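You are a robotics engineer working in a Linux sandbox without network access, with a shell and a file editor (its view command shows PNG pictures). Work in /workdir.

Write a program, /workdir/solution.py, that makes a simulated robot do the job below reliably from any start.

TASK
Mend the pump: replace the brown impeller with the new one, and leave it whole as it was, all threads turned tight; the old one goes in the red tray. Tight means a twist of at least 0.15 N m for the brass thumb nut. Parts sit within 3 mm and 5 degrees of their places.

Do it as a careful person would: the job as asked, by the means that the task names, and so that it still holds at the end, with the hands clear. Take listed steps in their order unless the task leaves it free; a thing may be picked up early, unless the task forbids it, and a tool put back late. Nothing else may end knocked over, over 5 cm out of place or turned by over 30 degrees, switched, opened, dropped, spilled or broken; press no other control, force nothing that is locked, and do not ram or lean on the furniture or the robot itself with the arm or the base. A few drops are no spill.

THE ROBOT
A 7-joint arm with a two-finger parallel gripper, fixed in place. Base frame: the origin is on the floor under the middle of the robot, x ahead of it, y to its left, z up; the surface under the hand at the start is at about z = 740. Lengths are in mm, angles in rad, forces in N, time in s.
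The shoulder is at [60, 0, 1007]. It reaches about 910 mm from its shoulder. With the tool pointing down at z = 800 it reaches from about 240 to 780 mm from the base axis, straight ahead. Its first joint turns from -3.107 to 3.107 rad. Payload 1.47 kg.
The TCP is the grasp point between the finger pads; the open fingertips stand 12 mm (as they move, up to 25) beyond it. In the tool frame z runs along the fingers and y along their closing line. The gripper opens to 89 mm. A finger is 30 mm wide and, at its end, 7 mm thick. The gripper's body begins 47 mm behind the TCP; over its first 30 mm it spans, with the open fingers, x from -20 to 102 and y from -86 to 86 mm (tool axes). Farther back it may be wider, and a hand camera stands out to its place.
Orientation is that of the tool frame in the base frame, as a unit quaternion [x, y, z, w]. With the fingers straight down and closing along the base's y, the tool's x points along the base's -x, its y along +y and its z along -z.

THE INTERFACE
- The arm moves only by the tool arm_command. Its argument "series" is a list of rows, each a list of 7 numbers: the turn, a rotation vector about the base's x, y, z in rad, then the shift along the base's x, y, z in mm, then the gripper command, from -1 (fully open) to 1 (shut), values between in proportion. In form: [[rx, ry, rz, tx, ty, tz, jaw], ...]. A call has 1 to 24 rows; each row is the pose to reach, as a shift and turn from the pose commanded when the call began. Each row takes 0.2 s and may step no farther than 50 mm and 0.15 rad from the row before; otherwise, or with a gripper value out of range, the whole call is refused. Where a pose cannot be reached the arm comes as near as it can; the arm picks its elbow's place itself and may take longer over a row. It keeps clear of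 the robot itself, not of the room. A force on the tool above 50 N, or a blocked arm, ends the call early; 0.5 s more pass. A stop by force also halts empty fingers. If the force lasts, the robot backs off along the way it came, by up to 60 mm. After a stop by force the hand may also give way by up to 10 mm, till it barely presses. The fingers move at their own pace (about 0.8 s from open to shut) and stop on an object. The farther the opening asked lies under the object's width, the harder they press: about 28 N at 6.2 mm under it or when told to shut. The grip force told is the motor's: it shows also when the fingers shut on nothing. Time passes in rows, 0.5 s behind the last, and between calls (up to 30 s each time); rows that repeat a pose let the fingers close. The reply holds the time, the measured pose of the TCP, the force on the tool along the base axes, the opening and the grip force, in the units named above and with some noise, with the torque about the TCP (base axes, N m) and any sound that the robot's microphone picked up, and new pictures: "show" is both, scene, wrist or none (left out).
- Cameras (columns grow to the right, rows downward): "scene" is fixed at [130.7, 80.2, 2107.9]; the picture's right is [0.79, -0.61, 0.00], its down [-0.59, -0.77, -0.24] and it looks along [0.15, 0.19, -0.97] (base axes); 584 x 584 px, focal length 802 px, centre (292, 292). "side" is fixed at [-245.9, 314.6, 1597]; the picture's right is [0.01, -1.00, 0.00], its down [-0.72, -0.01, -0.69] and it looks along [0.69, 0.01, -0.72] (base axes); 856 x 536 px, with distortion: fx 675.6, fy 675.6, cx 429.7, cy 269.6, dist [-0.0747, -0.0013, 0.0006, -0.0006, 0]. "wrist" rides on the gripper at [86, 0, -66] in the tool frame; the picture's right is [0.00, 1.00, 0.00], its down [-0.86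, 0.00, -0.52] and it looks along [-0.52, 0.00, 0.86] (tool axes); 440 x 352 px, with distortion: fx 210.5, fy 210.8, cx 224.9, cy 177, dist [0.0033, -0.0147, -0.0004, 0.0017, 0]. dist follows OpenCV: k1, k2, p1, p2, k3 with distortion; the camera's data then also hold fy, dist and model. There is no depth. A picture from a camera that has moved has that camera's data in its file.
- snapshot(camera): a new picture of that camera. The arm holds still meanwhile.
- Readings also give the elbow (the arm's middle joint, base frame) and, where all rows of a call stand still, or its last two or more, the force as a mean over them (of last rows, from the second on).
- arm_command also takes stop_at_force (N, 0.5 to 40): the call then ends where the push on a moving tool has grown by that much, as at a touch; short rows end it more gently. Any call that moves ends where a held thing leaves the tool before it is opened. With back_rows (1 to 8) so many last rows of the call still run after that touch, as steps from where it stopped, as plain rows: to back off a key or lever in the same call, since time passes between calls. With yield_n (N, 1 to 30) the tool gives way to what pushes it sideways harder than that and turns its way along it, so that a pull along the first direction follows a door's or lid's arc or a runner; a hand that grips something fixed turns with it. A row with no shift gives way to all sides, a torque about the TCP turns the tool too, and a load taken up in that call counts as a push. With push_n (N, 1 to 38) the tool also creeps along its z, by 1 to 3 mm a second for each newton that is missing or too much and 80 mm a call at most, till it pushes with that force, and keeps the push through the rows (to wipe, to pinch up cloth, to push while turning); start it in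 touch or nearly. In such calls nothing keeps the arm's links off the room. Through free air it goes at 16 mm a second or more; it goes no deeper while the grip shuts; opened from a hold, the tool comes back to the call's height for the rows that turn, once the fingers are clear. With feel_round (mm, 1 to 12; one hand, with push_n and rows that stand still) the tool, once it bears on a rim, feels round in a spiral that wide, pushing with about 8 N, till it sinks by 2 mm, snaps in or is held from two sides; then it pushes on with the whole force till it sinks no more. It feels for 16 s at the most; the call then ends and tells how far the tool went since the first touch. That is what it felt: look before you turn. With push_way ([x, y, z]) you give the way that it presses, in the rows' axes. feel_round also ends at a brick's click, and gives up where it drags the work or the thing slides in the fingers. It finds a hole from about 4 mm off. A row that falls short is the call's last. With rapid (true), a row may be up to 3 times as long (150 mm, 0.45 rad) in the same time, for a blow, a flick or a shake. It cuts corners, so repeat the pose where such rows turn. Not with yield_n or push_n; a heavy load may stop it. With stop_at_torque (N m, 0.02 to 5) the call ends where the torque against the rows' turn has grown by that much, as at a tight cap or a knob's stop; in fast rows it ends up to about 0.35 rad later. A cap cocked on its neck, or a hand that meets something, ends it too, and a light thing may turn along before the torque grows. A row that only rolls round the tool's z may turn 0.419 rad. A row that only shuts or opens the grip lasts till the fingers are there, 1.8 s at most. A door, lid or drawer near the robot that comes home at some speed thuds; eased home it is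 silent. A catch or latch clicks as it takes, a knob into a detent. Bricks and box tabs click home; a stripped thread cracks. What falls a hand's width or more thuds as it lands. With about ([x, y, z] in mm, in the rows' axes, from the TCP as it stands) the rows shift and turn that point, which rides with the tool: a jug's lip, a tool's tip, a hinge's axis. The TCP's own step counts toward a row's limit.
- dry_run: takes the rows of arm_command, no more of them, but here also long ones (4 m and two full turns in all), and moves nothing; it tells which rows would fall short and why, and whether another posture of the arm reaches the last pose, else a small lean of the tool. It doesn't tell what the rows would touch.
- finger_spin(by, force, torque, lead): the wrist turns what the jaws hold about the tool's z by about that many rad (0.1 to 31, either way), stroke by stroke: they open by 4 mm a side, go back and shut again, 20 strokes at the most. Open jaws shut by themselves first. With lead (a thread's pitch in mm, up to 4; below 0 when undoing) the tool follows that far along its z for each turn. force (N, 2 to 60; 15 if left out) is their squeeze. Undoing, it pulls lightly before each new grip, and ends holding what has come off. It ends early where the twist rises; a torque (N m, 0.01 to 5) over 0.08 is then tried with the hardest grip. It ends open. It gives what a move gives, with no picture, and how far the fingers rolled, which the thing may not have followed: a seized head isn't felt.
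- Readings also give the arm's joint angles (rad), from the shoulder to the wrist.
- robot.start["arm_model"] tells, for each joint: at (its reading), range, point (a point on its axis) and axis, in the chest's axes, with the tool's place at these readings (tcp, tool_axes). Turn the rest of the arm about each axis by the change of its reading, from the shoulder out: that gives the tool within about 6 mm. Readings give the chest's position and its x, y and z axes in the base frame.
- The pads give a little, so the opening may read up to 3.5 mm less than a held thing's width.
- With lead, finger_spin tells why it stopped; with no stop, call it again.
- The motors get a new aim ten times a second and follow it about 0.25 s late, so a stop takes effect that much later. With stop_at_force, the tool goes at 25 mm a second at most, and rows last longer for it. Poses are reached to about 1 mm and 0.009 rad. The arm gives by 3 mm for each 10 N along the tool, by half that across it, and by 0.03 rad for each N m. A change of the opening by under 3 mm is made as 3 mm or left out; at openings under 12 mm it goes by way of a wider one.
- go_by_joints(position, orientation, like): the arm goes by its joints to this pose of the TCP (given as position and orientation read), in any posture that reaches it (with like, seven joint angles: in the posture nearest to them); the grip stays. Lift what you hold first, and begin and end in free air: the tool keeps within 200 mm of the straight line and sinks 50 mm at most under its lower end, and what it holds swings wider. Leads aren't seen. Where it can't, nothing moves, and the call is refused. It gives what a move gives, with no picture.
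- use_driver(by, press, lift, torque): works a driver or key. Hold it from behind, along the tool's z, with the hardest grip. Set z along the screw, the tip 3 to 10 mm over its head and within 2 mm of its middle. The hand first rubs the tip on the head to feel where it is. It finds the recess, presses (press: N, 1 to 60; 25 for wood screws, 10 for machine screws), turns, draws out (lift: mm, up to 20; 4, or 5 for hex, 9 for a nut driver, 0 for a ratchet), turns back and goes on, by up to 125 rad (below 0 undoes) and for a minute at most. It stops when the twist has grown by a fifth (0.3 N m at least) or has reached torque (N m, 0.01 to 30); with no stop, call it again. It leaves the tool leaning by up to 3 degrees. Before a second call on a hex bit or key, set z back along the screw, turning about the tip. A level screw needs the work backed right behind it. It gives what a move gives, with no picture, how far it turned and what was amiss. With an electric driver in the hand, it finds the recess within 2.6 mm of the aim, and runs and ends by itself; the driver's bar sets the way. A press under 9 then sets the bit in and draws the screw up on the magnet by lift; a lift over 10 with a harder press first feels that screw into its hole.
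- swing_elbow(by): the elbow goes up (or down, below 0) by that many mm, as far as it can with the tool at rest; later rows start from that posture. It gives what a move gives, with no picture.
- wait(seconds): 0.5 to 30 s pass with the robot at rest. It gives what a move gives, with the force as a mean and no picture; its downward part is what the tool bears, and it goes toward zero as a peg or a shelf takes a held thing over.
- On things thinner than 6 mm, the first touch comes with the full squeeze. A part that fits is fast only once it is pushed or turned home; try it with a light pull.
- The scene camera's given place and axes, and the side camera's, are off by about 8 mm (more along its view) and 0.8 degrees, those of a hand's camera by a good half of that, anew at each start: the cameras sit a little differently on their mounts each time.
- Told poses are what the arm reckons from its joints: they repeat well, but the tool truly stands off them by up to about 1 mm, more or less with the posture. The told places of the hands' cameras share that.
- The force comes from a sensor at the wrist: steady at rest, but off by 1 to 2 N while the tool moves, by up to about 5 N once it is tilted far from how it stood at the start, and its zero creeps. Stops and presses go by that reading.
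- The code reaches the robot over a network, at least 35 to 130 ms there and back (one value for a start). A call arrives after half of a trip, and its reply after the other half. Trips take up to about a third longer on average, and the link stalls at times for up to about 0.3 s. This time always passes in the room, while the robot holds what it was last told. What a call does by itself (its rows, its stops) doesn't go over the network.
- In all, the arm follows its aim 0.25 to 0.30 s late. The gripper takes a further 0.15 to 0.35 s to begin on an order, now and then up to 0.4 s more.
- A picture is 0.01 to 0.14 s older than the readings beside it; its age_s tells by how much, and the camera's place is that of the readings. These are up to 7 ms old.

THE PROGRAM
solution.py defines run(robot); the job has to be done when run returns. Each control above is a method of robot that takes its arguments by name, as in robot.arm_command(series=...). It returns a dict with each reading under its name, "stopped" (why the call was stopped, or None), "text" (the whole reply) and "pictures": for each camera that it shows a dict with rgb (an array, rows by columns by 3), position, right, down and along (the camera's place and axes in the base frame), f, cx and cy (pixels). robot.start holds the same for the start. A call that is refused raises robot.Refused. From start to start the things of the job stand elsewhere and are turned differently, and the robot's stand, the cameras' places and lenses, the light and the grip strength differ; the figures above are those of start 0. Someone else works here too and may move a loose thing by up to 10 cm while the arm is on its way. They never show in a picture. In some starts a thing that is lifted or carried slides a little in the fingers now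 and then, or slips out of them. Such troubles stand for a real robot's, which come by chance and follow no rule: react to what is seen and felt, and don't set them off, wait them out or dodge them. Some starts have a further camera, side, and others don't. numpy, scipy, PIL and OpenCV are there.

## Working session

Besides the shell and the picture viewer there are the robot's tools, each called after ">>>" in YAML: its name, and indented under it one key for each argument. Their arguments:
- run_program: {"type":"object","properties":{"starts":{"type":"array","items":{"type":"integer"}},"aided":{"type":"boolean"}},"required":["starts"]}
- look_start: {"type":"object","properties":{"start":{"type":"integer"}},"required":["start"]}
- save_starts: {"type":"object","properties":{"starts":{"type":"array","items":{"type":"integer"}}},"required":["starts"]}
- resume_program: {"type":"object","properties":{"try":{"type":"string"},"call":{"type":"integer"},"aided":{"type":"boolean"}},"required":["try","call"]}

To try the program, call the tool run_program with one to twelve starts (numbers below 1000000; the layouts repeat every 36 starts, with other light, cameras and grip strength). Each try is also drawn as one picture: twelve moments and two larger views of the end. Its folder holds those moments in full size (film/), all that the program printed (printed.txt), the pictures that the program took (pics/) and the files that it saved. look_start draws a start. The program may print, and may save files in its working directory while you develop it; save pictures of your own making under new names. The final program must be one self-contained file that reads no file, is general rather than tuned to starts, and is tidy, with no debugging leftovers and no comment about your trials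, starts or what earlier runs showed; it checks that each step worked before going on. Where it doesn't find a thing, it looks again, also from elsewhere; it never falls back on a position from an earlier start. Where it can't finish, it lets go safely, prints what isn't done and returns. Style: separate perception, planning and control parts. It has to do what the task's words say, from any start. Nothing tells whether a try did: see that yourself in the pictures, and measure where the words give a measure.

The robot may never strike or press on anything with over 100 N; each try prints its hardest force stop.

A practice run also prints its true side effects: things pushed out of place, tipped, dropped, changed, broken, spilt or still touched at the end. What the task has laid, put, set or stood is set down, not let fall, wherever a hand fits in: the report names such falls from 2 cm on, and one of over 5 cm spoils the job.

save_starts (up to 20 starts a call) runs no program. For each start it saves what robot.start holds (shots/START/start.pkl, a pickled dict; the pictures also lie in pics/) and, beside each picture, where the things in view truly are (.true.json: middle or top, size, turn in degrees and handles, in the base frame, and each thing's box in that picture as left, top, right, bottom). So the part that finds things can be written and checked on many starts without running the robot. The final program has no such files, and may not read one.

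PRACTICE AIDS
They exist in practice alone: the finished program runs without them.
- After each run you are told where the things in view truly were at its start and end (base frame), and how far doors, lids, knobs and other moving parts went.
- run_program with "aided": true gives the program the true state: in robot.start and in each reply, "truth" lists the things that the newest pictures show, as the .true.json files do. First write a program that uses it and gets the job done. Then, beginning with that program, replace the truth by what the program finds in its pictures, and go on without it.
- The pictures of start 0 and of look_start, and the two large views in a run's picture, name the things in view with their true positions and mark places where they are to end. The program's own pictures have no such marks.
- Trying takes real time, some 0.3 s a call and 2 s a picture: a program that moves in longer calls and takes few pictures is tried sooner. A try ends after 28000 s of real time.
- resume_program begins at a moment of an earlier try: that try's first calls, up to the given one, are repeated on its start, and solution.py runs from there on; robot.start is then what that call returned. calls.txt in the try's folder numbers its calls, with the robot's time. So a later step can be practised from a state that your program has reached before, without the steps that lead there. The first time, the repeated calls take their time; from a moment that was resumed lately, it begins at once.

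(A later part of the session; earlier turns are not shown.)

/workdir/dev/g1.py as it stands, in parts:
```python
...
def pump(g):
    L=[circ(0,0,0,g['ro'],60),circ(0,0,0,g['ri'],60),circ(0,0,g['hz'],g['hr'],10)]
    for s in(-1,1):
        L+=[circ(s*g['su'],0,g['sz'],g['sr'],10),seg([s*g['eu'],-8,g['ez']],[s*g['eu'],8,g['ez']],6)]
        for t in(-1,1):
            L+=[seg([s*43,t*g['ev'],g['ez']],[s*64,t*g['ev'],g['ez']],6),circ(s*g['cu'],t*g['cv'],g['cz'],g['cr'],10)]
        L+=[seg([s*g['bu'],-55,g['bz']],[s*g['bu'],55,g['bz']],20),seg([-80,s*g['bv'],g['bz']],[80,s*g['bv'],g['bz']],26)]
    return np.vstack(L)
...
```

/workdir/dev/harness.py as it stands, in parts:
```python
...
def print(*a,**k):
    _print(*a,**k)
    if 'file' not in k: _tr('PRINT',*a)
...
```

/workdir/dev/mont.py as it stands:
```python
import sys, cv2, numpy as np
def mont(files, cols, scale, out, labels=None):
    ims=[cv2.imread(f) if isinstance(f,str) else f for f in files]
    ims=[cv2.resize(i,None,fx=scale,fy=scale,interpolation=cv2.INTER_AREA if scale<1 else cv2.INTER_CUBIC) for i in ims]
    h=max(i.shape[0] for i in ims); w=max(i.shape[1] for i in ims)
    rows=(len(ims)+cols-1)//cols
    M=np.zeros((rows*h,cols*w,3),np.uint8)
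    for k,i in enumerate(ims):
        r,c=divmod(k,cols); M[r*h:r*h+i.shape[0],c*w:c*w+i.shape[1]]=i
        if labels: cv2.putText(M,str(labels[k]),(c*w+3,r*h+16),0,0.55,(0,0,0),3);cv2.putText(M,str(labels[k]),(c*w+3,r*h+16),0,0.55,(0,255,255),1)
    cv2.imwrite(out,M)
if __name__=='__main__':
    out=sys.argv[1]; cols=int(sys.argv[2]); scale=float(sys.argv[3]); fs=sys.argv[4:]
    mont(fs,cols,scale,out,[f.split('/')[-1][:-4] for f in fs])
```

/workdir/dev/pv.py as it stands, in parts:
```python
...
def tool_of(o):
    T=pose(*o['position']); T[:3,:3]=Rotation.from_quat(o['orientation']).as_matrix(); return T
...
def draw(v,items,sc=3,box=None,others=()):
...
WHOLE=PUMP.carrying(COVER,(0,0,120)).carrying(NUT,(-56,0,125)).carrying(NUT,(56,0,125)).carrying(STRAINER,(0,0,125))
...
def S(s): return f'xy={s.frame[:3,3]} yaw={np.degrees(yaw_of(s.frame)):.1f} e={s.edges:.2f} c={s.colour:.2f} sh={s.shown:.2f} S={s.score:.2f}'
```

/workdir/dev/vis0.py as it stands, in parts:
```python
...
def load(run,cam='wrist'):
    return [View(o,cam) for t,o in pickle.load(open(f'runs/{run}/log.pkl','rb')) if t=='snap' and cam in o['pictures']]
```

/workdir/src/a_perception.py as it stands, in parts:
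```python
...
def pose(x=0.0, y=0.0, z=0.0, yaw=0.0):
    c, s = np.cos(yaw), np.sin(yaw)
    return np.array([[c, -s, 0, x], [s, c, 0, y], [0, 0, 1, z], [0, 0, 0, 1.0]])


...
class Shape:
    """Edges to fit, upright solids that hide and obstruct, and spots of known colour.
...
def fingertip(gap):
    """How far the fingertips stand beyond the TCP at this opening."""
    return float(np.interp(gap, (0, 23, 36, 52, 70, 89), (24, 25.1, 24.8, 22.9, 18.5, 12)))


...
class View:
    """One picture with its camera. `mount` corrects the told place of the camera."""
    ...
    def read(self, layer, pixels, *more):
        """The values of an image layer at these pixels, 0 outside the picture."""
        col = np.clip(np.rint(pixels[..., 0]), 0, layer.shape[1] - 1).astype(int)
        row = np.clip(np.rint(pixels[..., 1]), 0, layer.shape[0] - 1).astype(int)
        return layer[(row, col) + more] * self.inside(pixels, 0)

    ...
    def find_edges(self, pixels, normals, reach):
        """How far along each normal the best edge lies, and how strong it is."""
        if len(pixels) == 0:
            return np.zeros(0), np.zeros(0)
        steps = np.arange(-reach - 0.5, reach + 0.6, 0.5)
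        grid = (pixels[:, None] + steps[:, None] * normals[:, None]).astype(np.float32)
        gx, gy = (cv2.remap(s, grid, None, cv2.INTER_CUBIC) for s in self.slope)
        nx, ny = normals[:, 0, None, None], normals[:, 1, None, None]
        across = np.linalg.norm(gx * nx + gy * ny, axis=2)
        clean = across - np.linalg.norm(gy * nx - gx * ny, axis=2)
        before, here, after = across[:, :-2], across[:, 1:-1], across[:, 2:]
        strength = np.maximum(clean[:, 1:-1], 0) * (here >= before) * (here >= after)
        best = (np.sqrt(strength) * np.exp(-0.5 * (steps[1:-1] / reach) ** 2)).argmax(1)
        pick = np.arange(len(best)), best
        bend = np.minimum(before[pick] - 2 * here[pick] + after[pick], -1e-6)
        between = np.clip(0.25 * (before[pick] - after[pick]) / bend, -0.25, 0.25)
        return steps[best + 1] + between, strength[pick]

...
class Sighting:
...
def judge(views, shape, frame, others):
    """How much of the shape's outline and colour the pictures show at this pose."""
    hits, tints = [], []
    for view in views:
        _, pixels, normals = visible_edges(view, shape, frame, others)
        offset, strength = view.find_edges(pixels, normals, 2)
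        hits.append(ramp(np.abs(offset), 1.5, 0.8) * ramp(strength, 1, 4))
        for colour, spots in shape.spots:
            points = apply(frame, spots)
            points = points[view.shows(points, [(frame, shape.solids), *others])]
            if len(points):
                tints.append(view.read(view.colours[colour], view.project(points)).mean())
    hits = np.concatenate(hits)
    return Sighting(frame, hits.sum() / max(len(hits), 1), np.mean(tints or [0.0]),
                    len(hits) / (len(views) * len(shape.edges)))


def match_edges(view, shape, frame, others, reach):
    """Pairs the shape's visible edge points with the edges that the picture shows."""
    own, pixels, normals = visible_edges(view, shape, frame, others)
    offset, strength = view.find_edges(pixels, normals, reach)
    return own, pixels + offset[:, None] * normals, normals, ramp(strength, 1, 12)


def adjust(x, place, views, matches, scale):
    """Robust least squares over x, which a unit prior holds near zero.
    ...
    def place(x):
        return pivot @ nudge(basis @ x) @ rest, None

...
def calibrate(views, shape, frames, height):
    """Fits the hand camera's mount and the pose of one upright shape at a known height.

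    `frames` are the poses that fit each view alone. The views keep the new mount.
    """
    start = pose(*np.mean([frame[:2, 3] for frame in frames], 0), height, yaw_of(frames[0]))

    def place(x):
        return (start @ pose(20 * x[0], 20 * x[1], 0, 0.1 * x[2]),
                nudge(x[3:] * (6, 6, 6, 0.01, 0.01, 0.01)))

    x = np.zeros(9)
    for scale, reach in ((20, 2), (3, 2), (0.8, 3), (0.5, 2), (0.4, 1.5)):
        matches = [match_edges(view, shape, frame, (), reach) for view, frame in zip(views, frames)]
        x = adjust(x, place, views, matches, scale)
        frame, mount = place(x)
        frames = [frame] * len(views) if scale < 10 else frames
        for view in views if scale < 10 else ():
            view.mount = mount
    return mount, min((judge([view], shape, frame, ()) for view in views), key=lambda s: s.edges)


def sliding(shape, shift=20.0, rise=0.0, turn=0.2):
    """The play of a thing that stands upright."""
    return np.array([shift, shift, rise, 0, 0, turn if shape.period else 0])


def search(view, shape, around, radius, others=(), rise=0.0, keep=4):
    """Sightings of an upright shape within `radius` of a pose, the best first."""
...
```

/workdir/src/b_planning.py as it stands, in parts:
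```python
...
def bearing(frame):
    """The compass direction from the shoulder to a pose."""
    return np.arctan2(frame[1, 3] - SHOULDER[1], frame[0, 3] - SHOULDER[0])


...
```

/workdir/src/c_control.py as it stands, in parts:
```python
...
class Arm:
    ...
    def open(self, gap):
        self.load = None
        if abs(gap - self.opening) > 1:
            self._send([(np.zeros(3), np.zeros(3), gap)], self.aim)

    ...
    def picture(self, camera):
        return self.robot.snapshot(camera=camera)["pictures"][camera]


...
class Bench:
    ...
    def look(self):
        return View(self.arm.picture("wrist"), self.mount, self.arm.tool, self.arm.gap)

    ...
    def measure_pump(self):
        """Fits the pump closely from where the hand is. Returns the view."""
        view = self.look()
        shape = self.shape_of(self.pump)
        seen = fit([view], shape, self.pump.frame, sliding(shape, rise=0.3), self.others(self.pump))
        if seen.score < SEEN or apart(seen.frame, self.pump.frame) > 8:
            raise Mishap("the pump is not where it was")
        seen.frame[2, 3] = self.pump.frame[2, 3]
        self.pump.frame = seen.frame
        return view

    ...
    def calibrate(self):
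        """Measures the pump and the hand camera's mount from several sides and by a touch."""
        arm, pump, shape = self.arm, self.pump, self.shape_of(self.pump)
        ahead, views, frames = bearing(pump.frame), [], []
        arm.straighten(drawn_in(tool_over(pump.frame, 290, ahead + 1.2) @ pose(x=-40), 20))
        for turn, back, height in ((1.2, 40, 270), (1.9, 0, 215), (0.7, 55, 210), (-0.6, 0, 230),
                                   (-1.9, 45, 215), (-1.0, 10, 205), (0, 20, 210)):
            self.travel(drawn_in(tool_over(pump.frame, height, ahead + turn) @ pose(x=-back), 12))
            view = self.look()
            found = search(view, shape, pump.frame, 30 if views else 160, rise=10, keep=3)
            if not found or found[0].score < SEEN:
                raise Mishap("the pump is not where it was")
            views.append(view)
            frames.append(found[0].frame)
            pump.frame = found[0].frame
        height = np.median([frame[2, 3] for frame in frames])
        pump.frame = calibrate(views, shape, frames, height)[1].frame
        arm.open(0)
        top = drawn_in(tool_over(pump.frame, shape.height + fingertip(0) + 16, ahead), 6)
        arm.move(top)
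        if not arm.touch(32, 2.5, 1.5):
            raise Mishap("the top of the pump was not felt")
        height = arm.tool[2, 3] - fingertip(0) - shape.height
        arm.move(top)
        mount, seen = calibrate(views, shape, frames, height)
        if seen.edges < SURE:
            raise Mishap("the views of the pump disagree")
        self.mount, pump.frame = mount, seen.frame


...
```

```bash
        pump = self.bench.pump.frame
        return bearing(pump) + wrap(yaw_of(pump) + np.pi / 2 - bearing(pump), np.pi)

    # ---- Taking hold

    def grasp(self, part, frame, roll):
        """Comes down over a part whose pose is known and closes on it."""
        arm = self.arm
        target = tool_over(frame, part.grip_height, roll)
        arm.move(tool_over(frame, part.shape.height + fingertip(part.open_gap) + 4, roll))
        if arm.touch(arm.tool[2, 3] - target[2, 3], 5, 3):
            raise Mishap(f"the fingers met something on their way to the {part.name}")
        arm.trim(target)
        arm.grip(part.width)
        part.in_hand = np.linalg.inv(arm.tool) @ frame
        part.in_hand[1, 3] = 0

    def grasp_fitted(self, part):
        arm, bench = self.arm, self.bench
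        arm.open(part.open_gap)
        bench.sight(bench.pump, self.square_roll())
        hover = part.shape.height + fingertip(part.open_gap) + 18
        arm.move(drawn_in(tool_over(bench.seat_of(part), hover, self.square_roll())))
        bench.measure_pump()
        self.grasp(part, bench.seat_of(part), self.square_roll())

    def pick_up(self, part):
        """Finds a loose part, measures it from two places and lifts it."""
        arm, bench = self.arm, self.bench
        arm.open(part.open_gap)
        far = bench.sight(part, self.square_roll())
        rolls = rolls_near(self.square_roll())
        if part is bench.cover:
            rolls = sorted((yaw_of(part.frame) + turn for turn in (np.pi / 2, -np.pi / 2)),
                           key=lambda roll: abs(wrap(roll - self.square_roll())))
        roll = choose_roll(part.frame, part.grip_height, part.open_gap, bench.obstacles(part), rolls)
        bench.travel(tool_over(part.frame, part.shape.height + fingertip(part.open_gap) + 20, roll))
        views = [far, bench.look()]
        play, others = sliding(part.shape, rise=8), bench.others(part)
        seen = fit(views, part.shape, part.frame, play, others, (8, 5, 3, 2, 1.5))
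        if judge(views[1:], part.shape, seen.frame, others).score < SEEN:
            raise Mishap(f"the {part.name} is not where it was")
        part.frame = seen.frame
        self.grasp(part, part.frame, roll)
        part.state = "held"
        arm.rise(15, 5)

    # ---- Letting go

    def set_down(self, part, tool):
        """Lowers the held part until it stands, near this pose of the tool, and lets go."""
        arm = self.arm
        self.bench.travel(raised(tool, 12))
        if not arm.touch(24, 2.5, 1.5):
            raise Mishap(f"nothing bears the {part.name} there")
        frame = arm.tool @ part.in_hand
        arm.open(part.open_gap)
        part.state, part.frame = "loose", pose(*frame[:3, 3], yaw_of(frame))
        arm.move(raised(tool, part.shape.height + 12), 10)

    def park(self, part):
        bench, roll, spot = self.bench, self.square_roll(), None
        for _ in range(4):
            point = choose_parking(bench.ground, part, roll, bench.pump.frame, bench.obstacles())
            if point is None:
                raise Mishap(f"there is no room to put the {part.name} down")
            if spot is not None and np.linalg.norm(point - spot) < 25:
                break
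            spot = point
            bench.refresh(bench.overhead(pose(*spot), roll, 0))
        self.set_down(part, tool_pose(point + (0, 0, part.in_hand[2, 3]), roll))

    def scrap(self, part):
        bench, tray = self.bench, self.bench.tray
        self.free(part)
        bench.sight(tray, self.square_roll())
        back = np.linalg.inv(tray.frame)
        shortfall = 25 - spare_reach(tool_over(tray.frame, 60, 0))
        toward = apply(back, SHOULDER)[:2]
        offset = np.clip(toward / np.linalg.norm(toward) * max(shortfall, 0), (-24, -10), (24, 10))
        spot, height = tray.frame @ pose(*offset, 4), part.in_hand[2, 3]
        roll = choose_roll(spot, height, part.open_gap, bench.obstacles(tray),
                           rolls_near(self.square_roll()))
        self.set_down(part, leaned(tool_over(spot, height, roll), 16))

    # ---- Taking apart

    def take_off(self, part):
        self.free(part)
        self.park(part)

    def free(self, part):
        """Gets a part into the hand, off the pump or from where it lies."""
        arm, bench = self.arm, self.bench
        if part.state == "loose":
            self.pick_up(part)
        if part.state == "fitted":
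            if part in bench.nuts:
                self.unscrew(part)
            else:
                self.grasp_fitted(part)
            part.state = "held"
            if not arm.rise(part.entry + 5, 1.5, stop_at_force=38):
                raise Mishap(f"the {part.name} does not come off")

    def unscrew(self, nut):
        arm = self.arm
        self.grasp_fitted(nut)
        for _ in range(14):
            arm.spin(ROLL_LIMIT - twist(arm.aim), lead=PITCH)
            arm.rest()
            slack, low = arm.force[2], arm.aim
            arm.follow([raised(low, 2)] * 3)
            if slack - arm.force[2] < 1.5:
                return
            arm.follow([low])
            arm.open(nut.open_gap)
            arm.spin(-ROLL_LIMIT - twist(arm.aim))
            arm.grip(nut.width)
        raise Mishap("a thumb nut does not come off")

    def drag(self, shift):
        """Slides the pump over the worktop by the spigot of its screwed-down cover."""
        arm, bench = self.arm, self.bench
        self.grasp_fitted(bench.cover)
        start = arm.tool[:3, 3]
        arm.follow(glide(arm.aim, pose(*shift) @ arm.aim, 1.5), stop_at_force=20)
        went = (arm.tool[:3, 3] - start) * (1, 1, 0)
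        self.dragged, bench.pump.frame = self.dragged + went, pose(*went) @ bench.pump.frame
        arm.open(bench.cover.open_gap)
        arm.rise(25)

    def draw_near(self):
        bench = self.bench
        tools = [tool_over(bench.seat_of(nut), nut.grip_height + 20, 0) for nut in bench.nuts]
        shift = max((drawn_in(tool, 18)[:3, 3] - tool[:3, 3] for tool in tools), key=np.linalg.norm)
        if np.linalg.norm(shift) > 5:
            self.drag(shift)

    def push_back(self):
        if np.linalg.norm(self.dragged) > 3:
            self.drag(-self.dragged)

    # ---- Putting together

    def insert(self, part, depth):
        """Brings a part over its seat and lets it down until it is `depth` past its entry."""
        arm, bench = self.arm, self.bench
        if part.state == "loose":
            self.pick_up(part)
        bench.sight(bench.pump, self.square_roll())
        arm.move(self.seating_pose(part, part.entry + 10))
        bench.measure_held(part, bench.measure_pump())
        target = self.seating_pose(part, part.entry + 2)
        arm.move(target)
        arm.trim(target)
        arm.touch(2 + depth + 1, 3)
        if self.above_seat(part) > part.entry - 2:
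            arm.rest(5, push_n=8, feel_round=3)
        if self.above_seat(part) > part.entry - 2:
            raise Mishap(f"the {part.name} did not find its way")

    def seating_pose(self, part, height):
        """The tool's pose that holds the part this high over its seat."""
        seat = raised(self.bench.seat_of(part), height)
        tool = tool_over(seat, 0, self.square_roll())
        if part is self.bench.cover:
            tool = pose(*seat[:3, 3], wrap(yaw_of(seat) - yaw_of(tool @ part.in_hand), np.pi)) \
                @ tool_pose((0, 0, 0), self.square_roll())
        return tool @ pose(*-part.in_hand[:3, 3])

    def above_seat(self, part):
        return (self.arm.tool @ part.in_hand)[2, 3] - self.bench.seat_of(part)[2, 3]

    def leave(self, part):
        self.arm.open(part.open_gap)
        part.state = "fitted"
        self.arm.move(self.seating_pose(part, part.shape.height + 12), 5)

    def press(self, part):
        arm = self.arm
        for force in (10, 20, 30, 38):
            arm.rest(12, push_n=force, yield_n=2)
            if self.above_seat(part) < 1 and "snap" in arm.text:
                break

    def fit_impeller(self, part):
        self.insert(part, 14)
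        self.press(part)
        self.leave(part)

    def fit_strainer(self, part):
        self.insert(part, 16)
        self.press(part)
        self.leave(part)

    def fit_cover(self, part):
        self.insert(part, part.entry)
        if self.above_seat(part) > 1:
            self.arm.rest(10, push_n=8, yield_n=2)
        self.leave(part)

    def fit_nut(self, nut):
        arm = self.arm
        self.insert(nut, 6)
        arm.spin(-ROLL_LIMIT - twist(arm.aim), 0.3, push_n=3)
        for _ in range(12):
            arm.open(nut.open_gap)
            arm.spin(ROLL_LIMIT - twist(arm.aim))
            arm.grip(nut.width)
            step = 0.3 if self.above_seat(nut) > 1.8 else 0.08
            if not arm.spin(-2 * ROLL_LIMIT, step, PITCH, stop_at_torque=0.08):
                break
        arm.rest()
        for _ in range(15):
            if abs(arm.torque[2]) > TIGHT:
                break
            arm.spin(-0.04)
            arm.rest()
        self.leave(nut)

    # ---- Mishaps

    def recover(self):
        """Makes the hand safe after a mishap, so that the step can begin anew."""
        arm, bench = self.arm, self.bench
        part = bench.held()
        if part is not None and arm.load is None:
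            part.state, part.frame = "loose", None
        if bench.held() is None:
            arm.open(max(arm.opening, arm.gap + 12) if arm.gap > 5 else arm.opening)
        arm.aim = arm.tool
        if bench.pump.frame is not None:
            arm.move(drawn_in(raised(arm.aim, max(0, bench.travel_height() - arm.aim[2, 3]))), 10)

    def attempt(self, name, step, *arguments):
        for _ in range(4):
            try:
                step(*arguments)
                return True
            except Mishap as mishap:
                print(f"While trying to {name}: {mishap}.")
                self.recover()
        return False

    def finish(self):
        bench = self.bench
        self.arm.open(89)
        bench.travel(drawn_in(tool_over(bench.pump.frame, 260, self.square_roll()) @ pose(x=-60)))


def run(robot):
    repair = Repair(robot)
    steps = repair.steps()
    for k, step in enumerate(steps):
        if not repair.attempt(*step):
            print("Not done:", "; ".join(name for name, *_ in steps[k:]))
            break
    repair.finish()
E
cat > dev/harness.py <<'E'


# ================= DEV HARNESS (not part of the final program) =================
import pickle as _pk, time as _time, sys as _sys, traceback as _tb, os as _os
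np.set_printoptions(precision=2, suppress=True, linewidth=250)
_T=open('trace.txt','w'); _LOG=[]; _N=[0]; _TRUTH={}; _t0=_time.time()
def _tr(*a): print(*a,file=_T); _T.flush()
def _stack():
    f=_sys._getframe(2); out=[]
    while f:
        n=f.f_code.co_name
        if not n.startswith(('_','<')) and n not in('run','attempt','follow','call','wrapped','main') and f.f_code.co_filename==_stack.__code__.co_filename: out.append(n)
        f=f.f_back
    return '.'.join(out[::-1][-3:])
class _Robot:
    def __init__(s,r): s._r=r; s.start=r.start; s.Refused=r.Refused; s.last=r.start
    def __getattr__(s,name):
        fn=getattr(s._r,name)
        def call(**kw):
            where=_stack()
            try: o=fn(**kw)
            except s.Refused as e: _tr('REFUSED',name,where,e,kw); raise
            _N[0]+=1
            for x in (o.get('truth') or []): _TRUTH.setdefault(x['name'],[]); _TRUTH[x['name']]=[y for y in o['truth'] if y['name']==x['name']]
            if name=='snapshot':
                _LOG.append((_N[0],where,{**s.last,**o})); _tr(_N[0],where,'PIC',len(_LOG)-1); return o
            s.last=o
            R=Rotation.from_quat(o['orientation']).as_matrix(); q=o['joint angles']
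            ex=[l for l in o['text'].split('\n') if l and not l.startswith(('clock','position','orientation','ft_force','wrist_torque','finger_','joint','elbow','chest','stopped'))]
            op={k:v for k,v in kw.items() if k not in('series','position','orientation','like')}
            _tr(_N[0],where,f"t={o['clock']:.1f} n={len(kw.get('series',[]))} p={o['position']} r={np.degrees(np.arctan2(R[1,0],R[0,0])):.1f} tl={np.degrees(np.arccos(min(1,-R[2,2]))):.1f} F={o['ft_force']} Tz={o['wrist_torque'][2]} g={o['finger_gap']}/{o['finger_force']} q={q[0]:.2f},{q[2]:.2f},{q[6]:.2f}".replace(', ',','),op or '',('STOP '+o['stopped'][:110]) if o['stopped'] else '',' | '.join(ex).replace('mean force: ','m')[:200])
            return o
        return call
def _S(s): return 'None' if s is None else f'{s.frame[:3,3]} yaw={np.degrees(yaw_of(s.frame)):.1f} tilt={np.degrees(tilt_of(s.frame)):.1f} e={s.edges:.2f} c={s.colour:.2f} sh={s.shown:.2f} S={s.score:.2f}'
_fit=fit
def fit(views,shape,frame,play,*a,**k):
    r=_fit(views,shape,frame,play,*a,**k); n=_sys._getframe(1).f_code.co_name
    if n not in('<listcomp>','search','spot'): _tr('     fit',n,_S(r),'d',r.frame[:3,3]-frame[:3,3]); _FITS.append((len(_LOG)-1,n,shape,r.frame,views[-1].mount))
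    return r
_FITS=[]
def _wrap(cls,name,show):
    f=getattr(cls,name,None)
    if f is None: return
    def wrapped(self,*a,**k):
        r=f(self,*a,**k); show(self,r,*a); return r
    setattr(cls,name,wrapped)
def _spot(b,r,thing,view,*a):
    _tr('     spot',thing.name,_S(r),'' if r is None or thing.frame is None else f'd={apart(r.frame,thing.frame):.1f}')
    if r is not None: _FITS.append((len(_LOG)-1,'spot',b.shape_of(thing),r.frame,view.mount))
_wrap(Bench,'spot',_spot)
_wrap(Bench,'calibrate',lambda b,r:_tr('     mount',b.mount[:3,3],np.degrees(Rotation.from_matrix(b.mount[:3,:3]).as_rotvec()),'pump',b.pump.frame[:3,3],np.degrees(yaw_of(b.pump.frame))))
_wrap(Bench,'measure_held',lambda b,r,p,*a:_tr('     in_hand',p.name,p.in_hand[:3,3],round(np.degrees(yaw_of(p.in_hand)),2),round(np.degrees(tilt_of(p.in_hand)),2)))
_wrap(Repair,'grasp',lambda b,r,p,*a:_tr('     grasped',p.name,p.in_hand[:3,3],round(np.degrees(yaw_of(p.in_hand)),2)))
_wrap(Repair,'above_seat',lambda b,r,p:_tr('     above_seat',p.name,round(r,2),(b.arm.tool@p.in_hand)[:2,3]-b.bench.seat_of(p)[:2,3]))
_print=print
def print(*a,**k):
    _print(*a,**k)
    if 'file' not in k: _tr('PRINT',*a)
_attempt=Repair.attempt
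def _att(self,name,*a):
    names=[s[0] for s in self.steps()]; k=names.index(name) if name in names else 99
    if _RESUME and k<_RESUME[1]: return True
    if k>=_STOP and k!=99: raise SystemExit
    r=self.arm.robot; self.arm.robot=None
    import copy
    def dump(o):
        return {k:v for k,v in o.__dict__.items() if k not in('arm','bench','robot','shape','parts','nuts','pump','tray','strainer','cover','old','new')}
    b=self.bench
    _pk.dump((_N[0],dump(self),dump(self.arm),dump(b),[dump(t) for t in (b.pump,b.tray,*b.parts)]),open(f'ck{k}.pkl','wb')); self.arm.robot=r
    _tr(f'===== STEP {k} {name} after call {_N[0]} real {_time.time()-_t0:.0f}s')
    return _attempt(self,name,*a)
Repair.attempt=_att
_init=Repair.__init__
def _ini(self,robot):
    _init(self,robot)
    if _RESUME:
        n,a,b,c,ts=_pk.load(open(f'/workdir/runs/{_RESUME[0]}/ck{_RESUME[1]}.pkl','rb')); _N[0]=n
        self.__dict__.update(a); self.arm.__dict__.update(b); self.bench.__dict__.update(c)
        for t,d in zip((self.bench.pump,self.bench.tray,*self.bench.parts),ts): t.__dict__.update(d)
Repair.__init__=_ini
_run=run
def run(robot):
    r=_Robot(robot)
    try: _run(r)
    except SystemExit: pass
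    except Exception: _tr(_tb.format_exc()); _print(_tb.format_exc()[-900:])
    _tr('END',_N[0],f'real {_time.time()-_t0:.0f}s')
    _pk.dump((_LOG,[(i,n,s.__dict__,f,m) for i,n,s,f,m in _FITS]),open('log.pkl','wb'))
E
cat > dev/build.sh <<'E'
#!/bin/bash
# build.sh final | build.sh dev [stop_step] [resume_dir resume_step] ; EXTRA=file appends an experiment
cd /workdir
cat src/a_perception.py src/b_planning.py src/c_control.py > dev/sol.py
if [ "$1" = final ]; then cp dev/sol.py solution.py; else
 R=None; [ -n "$3" ] && R="('$3',$4)"
 { cat dev/sol.py; [ -n "$EXTRA" ] && cat $EXTRA; echo; echo "_RESUME=$R; _STOP=${2:-99}"; cat dev/harness.py; } > solution.py
 [ -n "$3" ] && grep "== STEP $4 " runs/$3/trace.txt
fi
python3 -c "import ast;ast.parse(open('/workdir/solution.py').read())" && wc -l dev/sol.py
E
chmod +x dev/build.sh; dev/build.sh dev 4; head -5 runs/016_start14/calls.txt
```

```text
1209 dev/sol.py
1 4.0 s arm_command
2 4.1 s dry_run
3 4.2 s dry_run
4 4.3 s dry_run
5 4.4 s dry_run
```

>>> run_program:
  starts: [0,14]
  aided: true

```text
start 0: the program ran to its end; ended at 109 s after 65 calls; force stops 0; side effects: none; picture: runs/017_start0/film.png
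truly, at the start (base frame, mm): grey pump cover middle [322.0, 463.0, 878.0], turned -45.0 degrees; new impeller middle [341.0, 200.0, 755.0], turned -6.0 degrees; brass thumb nut middle [282.0, 503.0, 878.0], turned -45.0 degrees; brass thumb nut middle [361.0, 424.0, 878.0], turned -45.0 degrees; black strainer middle [322.0, 463.0, 887.0], turned -45.0 degrees; pump scrap top [491.0, 378.0, 750.0], turned -45.0 degrees
truly, at the end (base frame, mm): grey pump cover middle [322.0, 463.0, 878.0], turned -45.0 degrees; new impeller middle [341.0, 200.0, 755.0], turned -6.0 degrees; brass thumb nut middle [282.0, 503.0, 878.0], turned -45.0 degrees; brass thumb nut middle [361.0, 424.0, 878.0], turned -45.0 degrees; black strainer middle [322.0, 463.0, 887.0], turned -45.0 degrees; pump scrap top [491.0, 378.0, 750.0], turned -45.0 degrees; blue cooler pump middle [328.0, 470.0, 814.0], turned -45.0 degrees; grey tray middle [350.0, 435.0, 747.0], turned -45.0 degrees; red tray middle [491.0, 378.0, 755.0], turned -45.0 degrees; pump leaflet middle [556.0, 668.0, 873.0], turned -43.0 degrees
While trying to find the pump: the views of the pump disagree.
While trying to find the pump: the views of the pump disagree.
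While trying to find the pump: the pump is not where it was.
While trying to find the pump: the pump is not where it was.
Not done: find the pump; find the new impeller and the red tray; take off the strainer; bring the pump into reach; take off the first nut; take off the second nut; take off the cover; put the brown impeller in the red tray; press on the new impeller; put on the cover; screw on the second nut; screw on the first nut; put the pump back in its place; press on the strainer

start 14: the program ran to its end; ended at 131 s after 79 calls; force stops 0; side effects: none; picture: runs/017_start14/film.png
truly, at the start (base frame, mm): grey pump cover middle [392.0, 605.0, 878.0], turned -45.0 degrees; new impeller middle [503.0, 426.0, 761.0], turned 121.0 degrees; brass thumb nut middle [353.0, 644.0, 878.0], turned -45.0 degrees; brass thumb nut middle [432.0, 565.0, 878.0], turned -45.0 degrees; black strainer middle [392.0, 605.0, 887.0], turned -45.0 degrees; pump scrap top [562.0, 520.0, 750.0], turned -45.0 degrees
truly, at the end (base frame, mm): grey pump cover middle [392.0, 605.0, 878.0], turned -45.0 degrees; new impeller middle [503.0, 426.0, 761.0], turned 121.0 degrees; brass thumb nut middle [353.0, 644.0, 878.0], turned -45.0 degrees; brass thumb nut middle [432.0, 565.0, 878.0], turned -45.0 degrees; black strainer middle [392.0, 605.0, 887.0], turned -45.0 degrees; pump scrap top [562.0, 520.0, 750.0], turned -45.0 degrees; blue cooler pump middle [399.0, 611.0, 814.0], turned -45.0 degrees; grey tray middle [421.0, 576.0, 747.0], turned -45.0 degrees; red tray middle [562.0, 520.0, 755.0], turned -45.0 degrees; pump leaflet middle [634.0, 782.0, 873.0], turned -51.0 degrees
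While trying to find the pump: the views of the pump disagree.
While trying to find the pump: the views of the pump disagree.
While trying to find the pump: the views of the pump disagree.
While trying to find the pump: the views of the pump disagree.
Not done: find the pump; find the new impeller and the red tray; take off the strainer; bring the pump into reach; take off the first nut; take off the second nut; take off the cover; put the brown impeller in the red tray; press on the new impeller; put on the cover; screw on the second nut; screw on the first nut; put the pump back in its place; press on the strainer
```

```bash
cd /workdir; head -40 runs/017_start0/trace.txt | cut -c1-230; tail -12 runs/017_start0/trace.txt | cut -c1-230; wc -l src/*.py
```

```text
===== STEP 0 find the pump after call 0 real 0s
1 find_pump.calibrate.straighten t=4.5 n=0 p=[351.8,431.6,1032.5] r=128.8 tl=0.1 F=[0.0,-0.2,-0.2] Tz=0.0 g=88.8/0.1 q=0.95,0.03,-1.27   
2 calibrate.travel.move t=5.7 n=3 p=[351.6,430.7,1013.2] r=128.8 tl=0.3 F=[0.1,-0.2,0.1] Tz=0.0 g=88.8/0.1 q=0.95,0.03,-1.27   m[-0.03, -0.07, -0.14]
3 calibrate.look.picture PIC 0
4 calibrate.travel.move t=8.4 n=8 p=[316.7,467.0,964.0] r=168.7 tl=0.2 F=[-0.3,-0.2,0.0] Tz=-0.01 g=88.8/0.0 q=0.95,0.13,-1.85   m[-0.24, -0.21, -0.15]
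5 calibrate.look.picture PIC 1
6 calibrate.travel.move t=11.6 n=11 p=[325.5,408.2,959.0] r=100.0 tl=0.2 F=[-0.2,-0.2,0.0] Tz=-0.01 g=88.8/0.0 q=0.94,0.06,-0.75   m[-0.08, -0.31, 0.05]
7 calibrate.look.picture PIC 2
8 calibrate.travel.move t=14.9 n=12 p=[318.6,468.4,978.7] r=25.7 tl=0.0 F=[0.0,-0.4,-0.1] Tz=0.0 g=88.8/0.1 q=1.03,0.04,0.63   m[-0.01, -0.31, 0.02]
9 calibrate.look.picture PIC 3
10 calibrate.travel.move t=18.2 n=12 p=[296.6,501.3,964.3] r=-48.7 tl=0.2 F=[0.0,-0.4,0.1] Tz=-0.01 g=88.8/0.0 q=1.23,-0.12,1.96   m[-0.08, -0.22, 0.17]
11 calibrate.look.picture PIC 4
12 calibrate.travel.move t=20.9 n=9 p=[316.6,459.4,954.7] r=2.7 tl=0.0 F=[0.0,-0.1,0.1] Tz=-0.01 g=88.8/0.0 q=1.10,-0.04,1.01   m[-0.07, 0.0, -0.07]
13 calibrate.look.picture PIC 5
14 calibrate.travel.move t=23.9 n=10 p=[317.3,448.0,959.2] r=60.1 tl=0.1 F=[0.1,0.1,0.0] Tz=-0.01 g=88.8/0.1 q=1.00,0.05,0.01   m[-0.01, 0.02, -0.02]
15 calibrate.look.picture PIC 6
16 find_pump.calibrate.open t=26.3 n=1 p=[317.3,448.1,959.2] r=60.0 tl=0.1 F=[0.1,0.1,-0.1] Tz=0.0 g=0.0/22.2 q=1.00,0.05,0.01   m[0.02, 0.05, 0.0]
17 find_pump.calibrate.move t=27.1 n=1 p=[321.7,463.4,946.7] r=60.1 tl=0.1 F=[0.1,0.0,0.3] Tz=-0.01 g=0.0/22.9 q=1.00,0.06,0.02   
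18 calibrate.touch.rise t=30.7 n=20 p=[321.8,463.4,928.0] r=60.0 tl=0.1 F=[0.0,-0.2,0.8] Tz=-0.01 g=0.0/22.7 q=1.00,0.06,0.02 {'stop_at_force': 2.5} STOP stopped in row 15: the force on the tool changed by as much as was asked; th
19 find_pump.calibrate.move t=31.6 n=1 p=[321.7,462.9,946.3] r=60.0 tl=0.1 F=[0.0,-0.3,0.2] Tz=-0.02 g=0.0/22.6 q=1.00,0.06,0.02   
PRINT While trying to find the pump: the views of the pump disagree.
20 recover.move t=32.6 n=1 p=[321.8,462.5,953.2] r=60.0 tl=0.1 F=[0.2,-0.2,-0.1] Tz=-0.01 g=0.0/22.3 q=1.00,0.07,0.02   
21 find_pump.calibrate.straighten t=37.0 n=0 p=[352.0,431.1,1032.9] r=128.8 tl=0.3 F=[0.1,0.3,-0.2] Tz=0.0 g=0.0/22.5 q=0.84,0.14,-1.25   
22 calibrate.travel.move t=38.2 n=3 p=[352.2,430.9,1012.9] r=128.8 tl=0.1 F=[0.0,-0.1,0.1] Tz=-0.01 g=0.0/22.2 q=0.95,0.03,-1.27   m[0.26, -0.02, -0.08]
23 calibrate.look.picture PIC 7
24 calibrate.travel.move t=40.9 n=8 p=[316.5,467.3,964.1] r=168.9 tl=0.4 F=[-0.2,-0.5,0.0] Tz=-0.01 g=0.0/22.5 q=0.95,0.13,-1.85   m[-0.14, -0.29, -0.14]
25 calibrate.look.picture PIC 8
26 calibrate.travel.move t=44.0 n=11 p=[325.0,408.9,959.1] r=100.2 tl=0.2 F=[0.1,-0.2,0.0] Tz=0.0 g=0.0/22.8 q=0.94,0.06,-0.75   m[0.04, -0.21, -0.18]
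27 calibrate.look.picture PIC 9
28 calibrate.travel.move t=47.4 n=12 p=[319.4,468.4,979.3] r=25.5 tl=0.0 F=[0.1,-0.3,0.1] Tz=-0.01 g=0.0/22.6 q=1.03,0.04,0.62   m[0.1, -0.22, 0.23]
29 calibrate.look.picture PIC 10
30 calibrate.travel.move t=50.7 n=12 p=[296.9,501.5,964.5] r=-48.8 tl=0.3 F=[-0.3,0.0,-0.2] Tz=-0.01 g=0.0/22.9 q=1.22,-0.11,1.96   m[-0.2, -0.22, 0.09]
31 calibrate.look.picture PIC 11
32 calibrate.travel.move t=53.4 n=9 p=[316.7,459.1,953.9] r=2.7 tl=0.0 F=[0.0,-0.2,0.0] Tz=-0.01 g=0.0/23.3 q=1.09,-0.03,1.01   m[-0.08, -0.3, 0.1]
33 calibrate.look.picture PIC 12
34 calibrate.travel.move t=56.3 n=10 p=[317.5,447.4,958.9] r=59.9 tl=0.1 F=[-0.1,-0.1,0.0] Tz=0.0 g=0.0/22.6 q=0.99,0.06,0.01   m[-0.09, -0.09, 0.12]
35 calibrate.look.picture PIC 13
36 find_pump.calibrate.move t=57.7 n=1 p=[321.7,463.4,946.5] r=59.9 tl=0.1 F=[0.3,-0.5,0.1] Tz=-0.02 g=0.0/22.8 q=1.00,0.07,0.02   
37 calibrate.touch.rise t=61.3 n=20 p=[322.0,463.2,928.0] r=59.9 tl=0.1 F=[-0.5,-0.2,0.7] Tz=-0.01 g=0.0/22.4 q=0.99,0.07,0.02 {'stop_at_force': 2.5} STOP stopped in row 15: the force on the tool changed by as much as was asked; t
38 find_pump.calibrate.move t=62.1 n=1 p=[321.6,462.4,945.7] r=59.9 tl=0.2 F=[0.0,-0.5,0.0] Tz=-0.01 g=0.0/22.8 q=0.99,0.07,0.02   
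57 calibrate.travel.move t=95.7 n=11 p=[326.1,408.5,958.4] r=99.9 tl=0.2 F=[-0.2,0.2,0.0] Tz=-0.01 g=0.0/22.2 q=0.89,0.11,-0.75   m[-0.08, 0.1, -0.01]
58 calibrate.look.picture PIC 21
59 calibrate.travel.move t=99.0 n=12 p=[319.3,468.1,979.3] r=25.7 tl=0.0 F=[-0.1,0.1,0.2] Tz=-0.01 g=0.0/22.8 q=1.07,-0.01,0.61   m[-0.14, -0.12, 0.16]
60 calibrate.look.picture PIC 22
61 calibrate.travel.move t=102.3 n=12 p=[296.8,501.6,964.2] r=-48.7 tl=0.3 F=[-0.3,-0.2,0.1] Tz=-0.01 g=0.0/22.6 q=1.20,-0.09,1.96   m[-0.22, -0.11, 0.13]
62 calibrate.look.picture PIC 23
PRINT While trying to find the pump: the pump is not where it was.
63 recover.move t=103.4 n=1 p=[296.8,501.6,964.2] r=-48.6 tl=0.3 F=[-0.1,-0.2,0.1] Tz=-0.01 g=0.0/22.1 q=1.20,-0.09,1.96   m[-0.2, -0.15, 0.08]
PRINT Not done: find the pump; find the new impeller and the red tray; take off the strainer; bring the pump into reach; take off the first nut; take off the second nut; take off the cover; put the brown impeller in the red tray; 
64 finish.open t=105.3 n=1 p=[296.8,501.6,964.2] r=-48.6 tl=0.3 F=[-0.4,-0.2,0.0] Tz=-0.01 g=88.8/0.0 q=1.20,-0.09,1.96   m[-0.2, -0.15, 0.05]
65 finish.travel.move t=108.7 n=14 p=[284.0,424.7,1008.9] r=44.8 tl=0.3 F=[0.2,0.3,-0.1] Tz=-0.01 g=88.8/0.0 q=1.06,0.03,0.30   m[0.07, 0.0, 0.05]
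END 65 real 100s
  449 src/a_perception.py
  130 src/b_planning.py
  630 src/c_control.py
 1209 total
```

```bash
cd /workdir; python3 - <<'E'
s=open('src/a_perception.py').read()
a=s.index('    x = np.zeros(9)'); b=s.index('def sliding(')
s=s[:a]+'''    for view in views:
        view.mount = pose()
    x = np.zeros(9)
    matches = [match_edges(view, shape, frame, (), 2) for view, frame in zip(views, frames)]
    for scale in (20, 3, 1, 0.5, 0.4, 0.4):
        x = adjust(x, place, views, matches, scale)
        frame, mount = place(x)
        if scale <= 1:
            for view in views:
                view.mount = mount
            matches = [match_edges(view, shape, frame, (), 4 * scale) for view in views]
    return mount, min((judge([view], shape, frame, ()) for view in views), key=lambda s: s.edges)


'''+s[b:]
s=s.replace("(24, 25.1, 24.8, 22.9, 18.5, 12)","(25, 25.1, 24.8, 22.9, 18.5, 12)")
s=s.replace("steps = np.arange(-reach - 0.5, reach + 0.6, 0.5)","steps = 0.5 * np.arange(-int(2 * reach) - 1, int(2 * reach) + 2)")
open('src/a_perception.py','w').write(s)
s=open('src/c_control.py').read()
s=s.replace('''            view = self.look()
            found = search(view, shape, pump.frame, 30''','''            view = View(arm.picture("wrist"), None, arm.tool, arm.gap)
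            found = search(view, shape, pump.frame, 30''')
s=s.replace('''        ahead, views, frames = bearing(pump.frame), [], []
''','''        ahead, views, frames = bearing(pump.frame), [], []
        arm.open(89)
''')
open('src/c_control.py','w').write(s)
E
cat >> dev/pv.py <<'E'
def runlog(run):
    L,F=pickle.load(open(f'/workdir/runs/{run}/log.pkl','rb')); out=[]
    for i,n,d,f,m in F:
        sh=Shape.__new__(Shape); sh.__dict__.update(d); out.append((i,n,sh,f,m))
    return L,out
def viewof(e,mount=None):
    o=e[2]; cam=list(o['pictures'])[0]
    return View(o['pictures'][cam],mount,tool_of(o),o['finger_gap']) if cam=='wrist' else View(o['pictures'][cam])
E
cat > dev/t5.py <<'E'
from pv import *
for run,c in(('017_start0',(322,463)),('017_start14',(392,605))):
  L,F=runlog(run)
  for k in range(0,len(L)-6,7):
    vs=[viewof(e) for e in L[k:k+7]]
    fr=[search(v,WHOLE,pose(c[0]+10,c[1]-10,746,-np.pi/4),40,rise=10)[0] for v in vs]; print([round(float(f.score),2) for f in fr],[round(float(f.frame[2,3]),1) for f in fr])
    M,r=calibrate(vs,WHOLE,[f.frame for f in fr],750)
    M,r=calibrate(vs,WHOLE,[f.frame for f in fr],746)
    print('   ',S(r),M[:3,3],np.degrees(Rotation.from_matrix(M[:3,:3]).as_rotvec()))
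E
python3 dev/t5.py
cat > dev/show.py <<'E'
# show.py run pic pic ... : pictures with the fits made on them
from pv import *
run=sys.argv[1]; L,F=runlog(run); ims=[]; ks=[]
for a in sys.argv[2:]:
    ks+=list(range(int(a.split('-')[0]),int(a.split('-')[1])+1)) if '-' in a else [int(a)]
sc=2 if len(ks)<=4 else 1.3 if len(ks)<=9 else 1
for k in ks:
    fs=[f for f in F if f[0]==k]; v=viewof(L[k],fs[0][4] if fs else None)
    ims.append(draw(v,[(f[2],f[3]) for f in fs],2))
mont(ims,2 if len(ks)<=4 else 3 if len(ks)<=9 else 4,sc/2*(0.9 if len(ks)<=4 else 1),'dev/v/a.png',[f'{k} {L[k][1][:30]}' for k in ks])
E
```

```text
[0.76, 0.83, 0.77, 0.82, 0.54, 0.83, 0.8] [749.4, 748.9, 749.6, 749.3, 746.9, 749.1, 749.4]
    xy=[321.83 463.22 746.  ] yaw=-45.0 e=0.83 c=0.98 sh=0.51 S=0.82 [1.13 1.87 5.58] [-0.46  0.17 -0.01]
[0.77, 0.82, 0.74, 0.82, 0.55, 0.82, 0.8] [749.7, 749.0, 748.8, 749.3, 746.0, 749.4, 749.3]
    xy=[321.89 463.15 746.  ] yaw=-45.1 e=0.82 c=0.97 sh=0.50 S=0.81 [1.47 1.91 5.55] [-0.46  0.06  0.08]
[0.75, 0.82, 0.74, 0.82, 0.81, 0.75, 0.81] [749.4, 749.0, 749.4, 749.1, 749.7, 749.5, 748.8]
    xy=[321.83 463.2  746.  ] yaw=-45.1 e=0.82 c=0.84 sh=0.42 S=0.75 [1.43 1.76 5.42] [-0.52  0.06  0.03]
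[0.8, 0.82, 0.58, 0.81, 0.8, 0.82, 0.79] [747.5, 747.3, 746.0, 747.6, 747.4, 747.5, 747.7]
    xy=[391.89 603.99 746.  ] yaw=-45.0 e=0.83 c=0.96 sh=0.51 S=0.80 [4.12 5.4  5.17] [-0.23  0.2   0.31]
[0.79, 0.77, 0.73, 0.8, 0.8, 0.82, 0.8] [747.6, 747.3, 747.4, 747.6, 747.6, 747.7, 747.7]
    xy=[391.8  603.92 746.  ] yaw=-44.8 e=0.82 c=0.96 sh=0.51 S=0.79 [3.93 5.44 5.32] [-0.22  0.29  0.14]
[0.79, 0.8, 0.73, 0.8, 0.81, 0.82, 0.78] [747.4, 747.2, 747.6, 747.9, 747.5, 747.6, 747.6]
    xy=[392.01 604.   746.  ] yaw=-45.2 e=0.81 c=0.96 sh=0.51 S=0.79 [4.39 5.32 5.15] [-0.28  0.12  0.44]
[0.8, 0.77, 0.73, 0.82, 0.8, 0.81, 0.77] [747.6, 746.9, 747.5, 747.6, 747.3, 747.6, 747.7]
    xy=[391.86 603.99 746.  ] yaw=-44.9 e=0.81 c=0.97 sh=0.49 S=0.79 [4.08 5.34 5.13] [-0.25  0.21  0.26]
```

```bash
cd /workdir; dev/build.sh dev
```

```text
1213 dev/sol.py
```

>>> run_program:
  starts: [0,14,2,11]
  aided: true

```text
start 0: the program ran to its end; ended at 940 s after 510 calls; force stops 0; side effects: none; picture: runs/018_start0/film.png
truly, at the start (base frame, mm): grey pump cover middle [322.0, 463.0, 878.0], turned -45.0 degrees; new impeller middle [341.0, 200.0, 755.0], turned -6.0 degrees; brass thumb nut middle [282.0, 503.0, 878.0], turned -45.0 degrees; brass thumb nut middle [361.0, 424.0, 878.0], turned -45.0 degrees; black strainer middle [322.0, 463.0, 887.0], turned -45.0 degrees; pump scrap top [491.0, 378.0, 750.0], turned -45.0 degrees
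truly, at the end (base frame, mm): grey pump cover middle [323.0, 461.0, 878.0], turned -47.0 degrees; new impeller middle [323.0, 461.0, 866.0], turned -11.0 degrees; brass thumb nut middle [284.0, 502.0, 878.0], turned -55.0 degrees; brass thumb nut middle [361.0, 420.0, 878.0], turned -56.0 degrees; black strainer middle [392.0, 357.0, 762.0], turned -43.0 degrees; brown impeller middle [489.0, 378.0, 765.0], turned -45.0 degrees; pump scrap top [492.0, 378.0, 750.0], turned -45.0 degrees; blue cooler pump middle [329.0, 467.0, 814.0], turned -47.0 degrees; grey tray middle [350.0, 435.0, 747.0], turned -45.0 degrees; red tray middle [492.0, 378.0, 755.0], turned -45.0 degrees; pump leaflet middle [556.0, 668.0, 873.0], turned -43.0 degrees
While trying to find the pump: the pump is not where it was.
While trying to find the pump: the pump is not where it was.
While trying to press on the strainer: the strainer is not where it was.
While trying to press on the strainer: the fingers met something on their way to the strainer.
While trying to press on the strainer: the fingers met something on their way to the strainer.
While trying to press on the strainer: the fingers met something on their way to the strainer.
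Not done: press on the strainer

start 14: the program ran to its end; ended at 364 s after 224 calls; force stops 0; side effects: none; picture: runs/018_start14/film.png
truly, at the start (base frame, mm): grey pump cover middle [392.0, 605.0, 878.0], turned -45.0 degrees; new impeller middle [503.0, 426.0, 761.0], turned 121.0 degrees; brass thumb nut middle [353.0, 644.0, 878.0], turned -45.0 degrees; brass thumb nut middle [432.0, 565.0, 878.0], turned -45.0 degrees; black strainer middle [392.0, 605.0, 887.0], turned -45.0 degrees; pump scrap top [562.0, 520.0, 750.0], turned -45.0 degrees
truly, at the end (base frame, mm): grey pump cover middle [380.0, 591.0, 878.0], turned -45.0 degrees; new impeller middle [503.0, 426.0, 761.0], turned 122.0 degrees; brass thumb nut middle [341.0, 630.0, 879.0], turned 130.0 degrees; brass thumb nut middle [544.0, 320.0, 747.0], turned -40.0 degrees; black strainer middle [613.0, 361.0, 756.0], turned -45.0 degrees; brown impeller middle [381.0, 590.0, 866.0], turned -45.0 degrees; pump scrap top [562.0, 520.0, 750.0], turned -45.0 degrees; blue cooler pump middle [387.0, 597.0, 814.0], turned -45.0 degrees; grey tray middle [421.0, 576.0, 747.0], turned -45.0 degrees; red tray middle [562.0, 520.0, 755.0], turned -45.0 degrees; pump leaflet middle [634.0, 782.0, 873.0], turned -51.0 degrees
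While trying to take off the second nut: the part slipped out of the fingers.
While trying to take off the second nut: the thumb nut is not to be seen.
While trying to take off the second nut: the thumb nut is not to be seen.
While trying to take off the second nut: the thumb nut is not to be seen.
Not done: take off the second nut; take off the cover; put the brown impeller in the red tray; press on the new impeller; put on the cover; screw on the second nut; screw on the first nut; put the pump back in its place; press on the strainer

start 2: the program ran to its end; ended at 304 s after 179 calls; force stops 0; side effects: none; picture: runs/018_start2/film.png
truly, at the start (base frame, mm): grey pump cover middle [322.0, 463.0, 878.0], turned -45.0 degrees; new impeller middle [278.0, 356.0, 761.0], turned 151.0 degrees; brass thumb nut middle [282.0, 503.0, 878.0], turned -45.0 degrees; brass thumb nut middle [361.0, 424.0, 878.0], turned -45.0 degrees; black strainer middle [322.0, 463.0, 887.0], turned -45.0 degrees; pump scrap top [491.0, 378.0, 750.0], turned -45.0 degrees
truly, at the end (base frame, mm): grey pump cover middle [320.0, 463.0, 878.0], turned -45.0 degrees; new impeller middle [278.0, 355.0, 761.0], turned 151.0 degrees; brass thumb nut middle [281.0, 502.0, 881.0], turned 25.0 degrees; brass thumb nut middle [102.0, 562.0, 747.0], turned -43.0 degrees; black strainer middle [400.0, 291.0, 762.0], turned -45.0 degrees; brown impeller middle [320.0, 463.0, 866.0], turned -45.0 degrees; pump scrap top [491.0, 378.0, 750.0], turned -45.0 degrees; blue cooler pump middle [327.0, 469.0, 814.0], turned -45.0 degrees; grey tray middle [350.0, 435.0, 747.0], turned -45.0 degrees; red tray middle [491.0, 378.0, 755.0], turned -45.0 degrees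; pump leaflet middle [555.0, 672.0, 873.0], turned -47.0 degrees
While trying to take off the second nut: the part slipped out of the fingers.
While trying to take off the second nut: the arm fell short of a pose.
While trying to take off the second nut: the arm fell short of a pose.
While trying to take off the second nut: the arm fell short of a pose.
Not done: take off the second nut; take off the cover; put the brown impeller in the red tray; press on the new impeller; put on the cover; screw on the second nut; screw on the first nut; put the pump back in its place; press on the strainer

start 11: the program ran to its end; ended at 1025 s after 555 calls; force stops 0; side effects: none; picture: runs/018_start11/film.png
truly, at the start (base frame, mm): grey pump cover middle [216.0, 569.0, 878.0], turned -45.0 degrees; new impeller middle [107.0, 660.0, 761.0], turned -169.0 degrees; brass thumb nut middle [176.0, 609.0, 878.0], turned -45.0 degrees; brass thumb nut middle [255.0, 530.0, 878.0], turned -45.0 degrees; black strainer middle [216.0, 569.0, 887.0], turned -45.0 degrees; pump scrap top [385.0, 484.0, 750.0], turned -45.0 degrees; blue cooler pump middle [222.0, 576.0, 814.0], turned -45.0 degrees
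truly, at the end (base frame, mm): grey pump cover middle [216.0, 570.0, 878.0], turned -41.0 degrees; new impeller middle [217.0, 570.0, 866.0], turned 138.0 degrees; brass thumb nut middle [175.0, 607.0, 879.0], turned -170.0 degrees; brass thumb nut middle [260.0, 533.0, 878.0], turned -48.0 degrees; black strainer middle [216.0, 570.0, 887.0], turned -47.0 degrees; brown impeller middle [380.0, 488.0, 765.0], turned -44.0 degrees; pump scrap top [385.0, 485.0, 750.0], turned -45.0 degrees; blue cooler pump middle [223.0, 577.0, 814.0], turned -41.0 degrees; grey tray middle [244.0, 542.0, 747.0], turned -45.0 degrees; red tray middle [385.0, 485.0, 755.0], turned -45.0 degrees; pump leaflet middle [475.0, 732.0, 873.0], turned -46.0 degrees
While trying to press on the new impeller: the new impeller is not to be seen.
While trying to press on the new impeller: the new impeller is not to be seen.
While trying to press on the new impeller: the new impeller is not to be seen.
```

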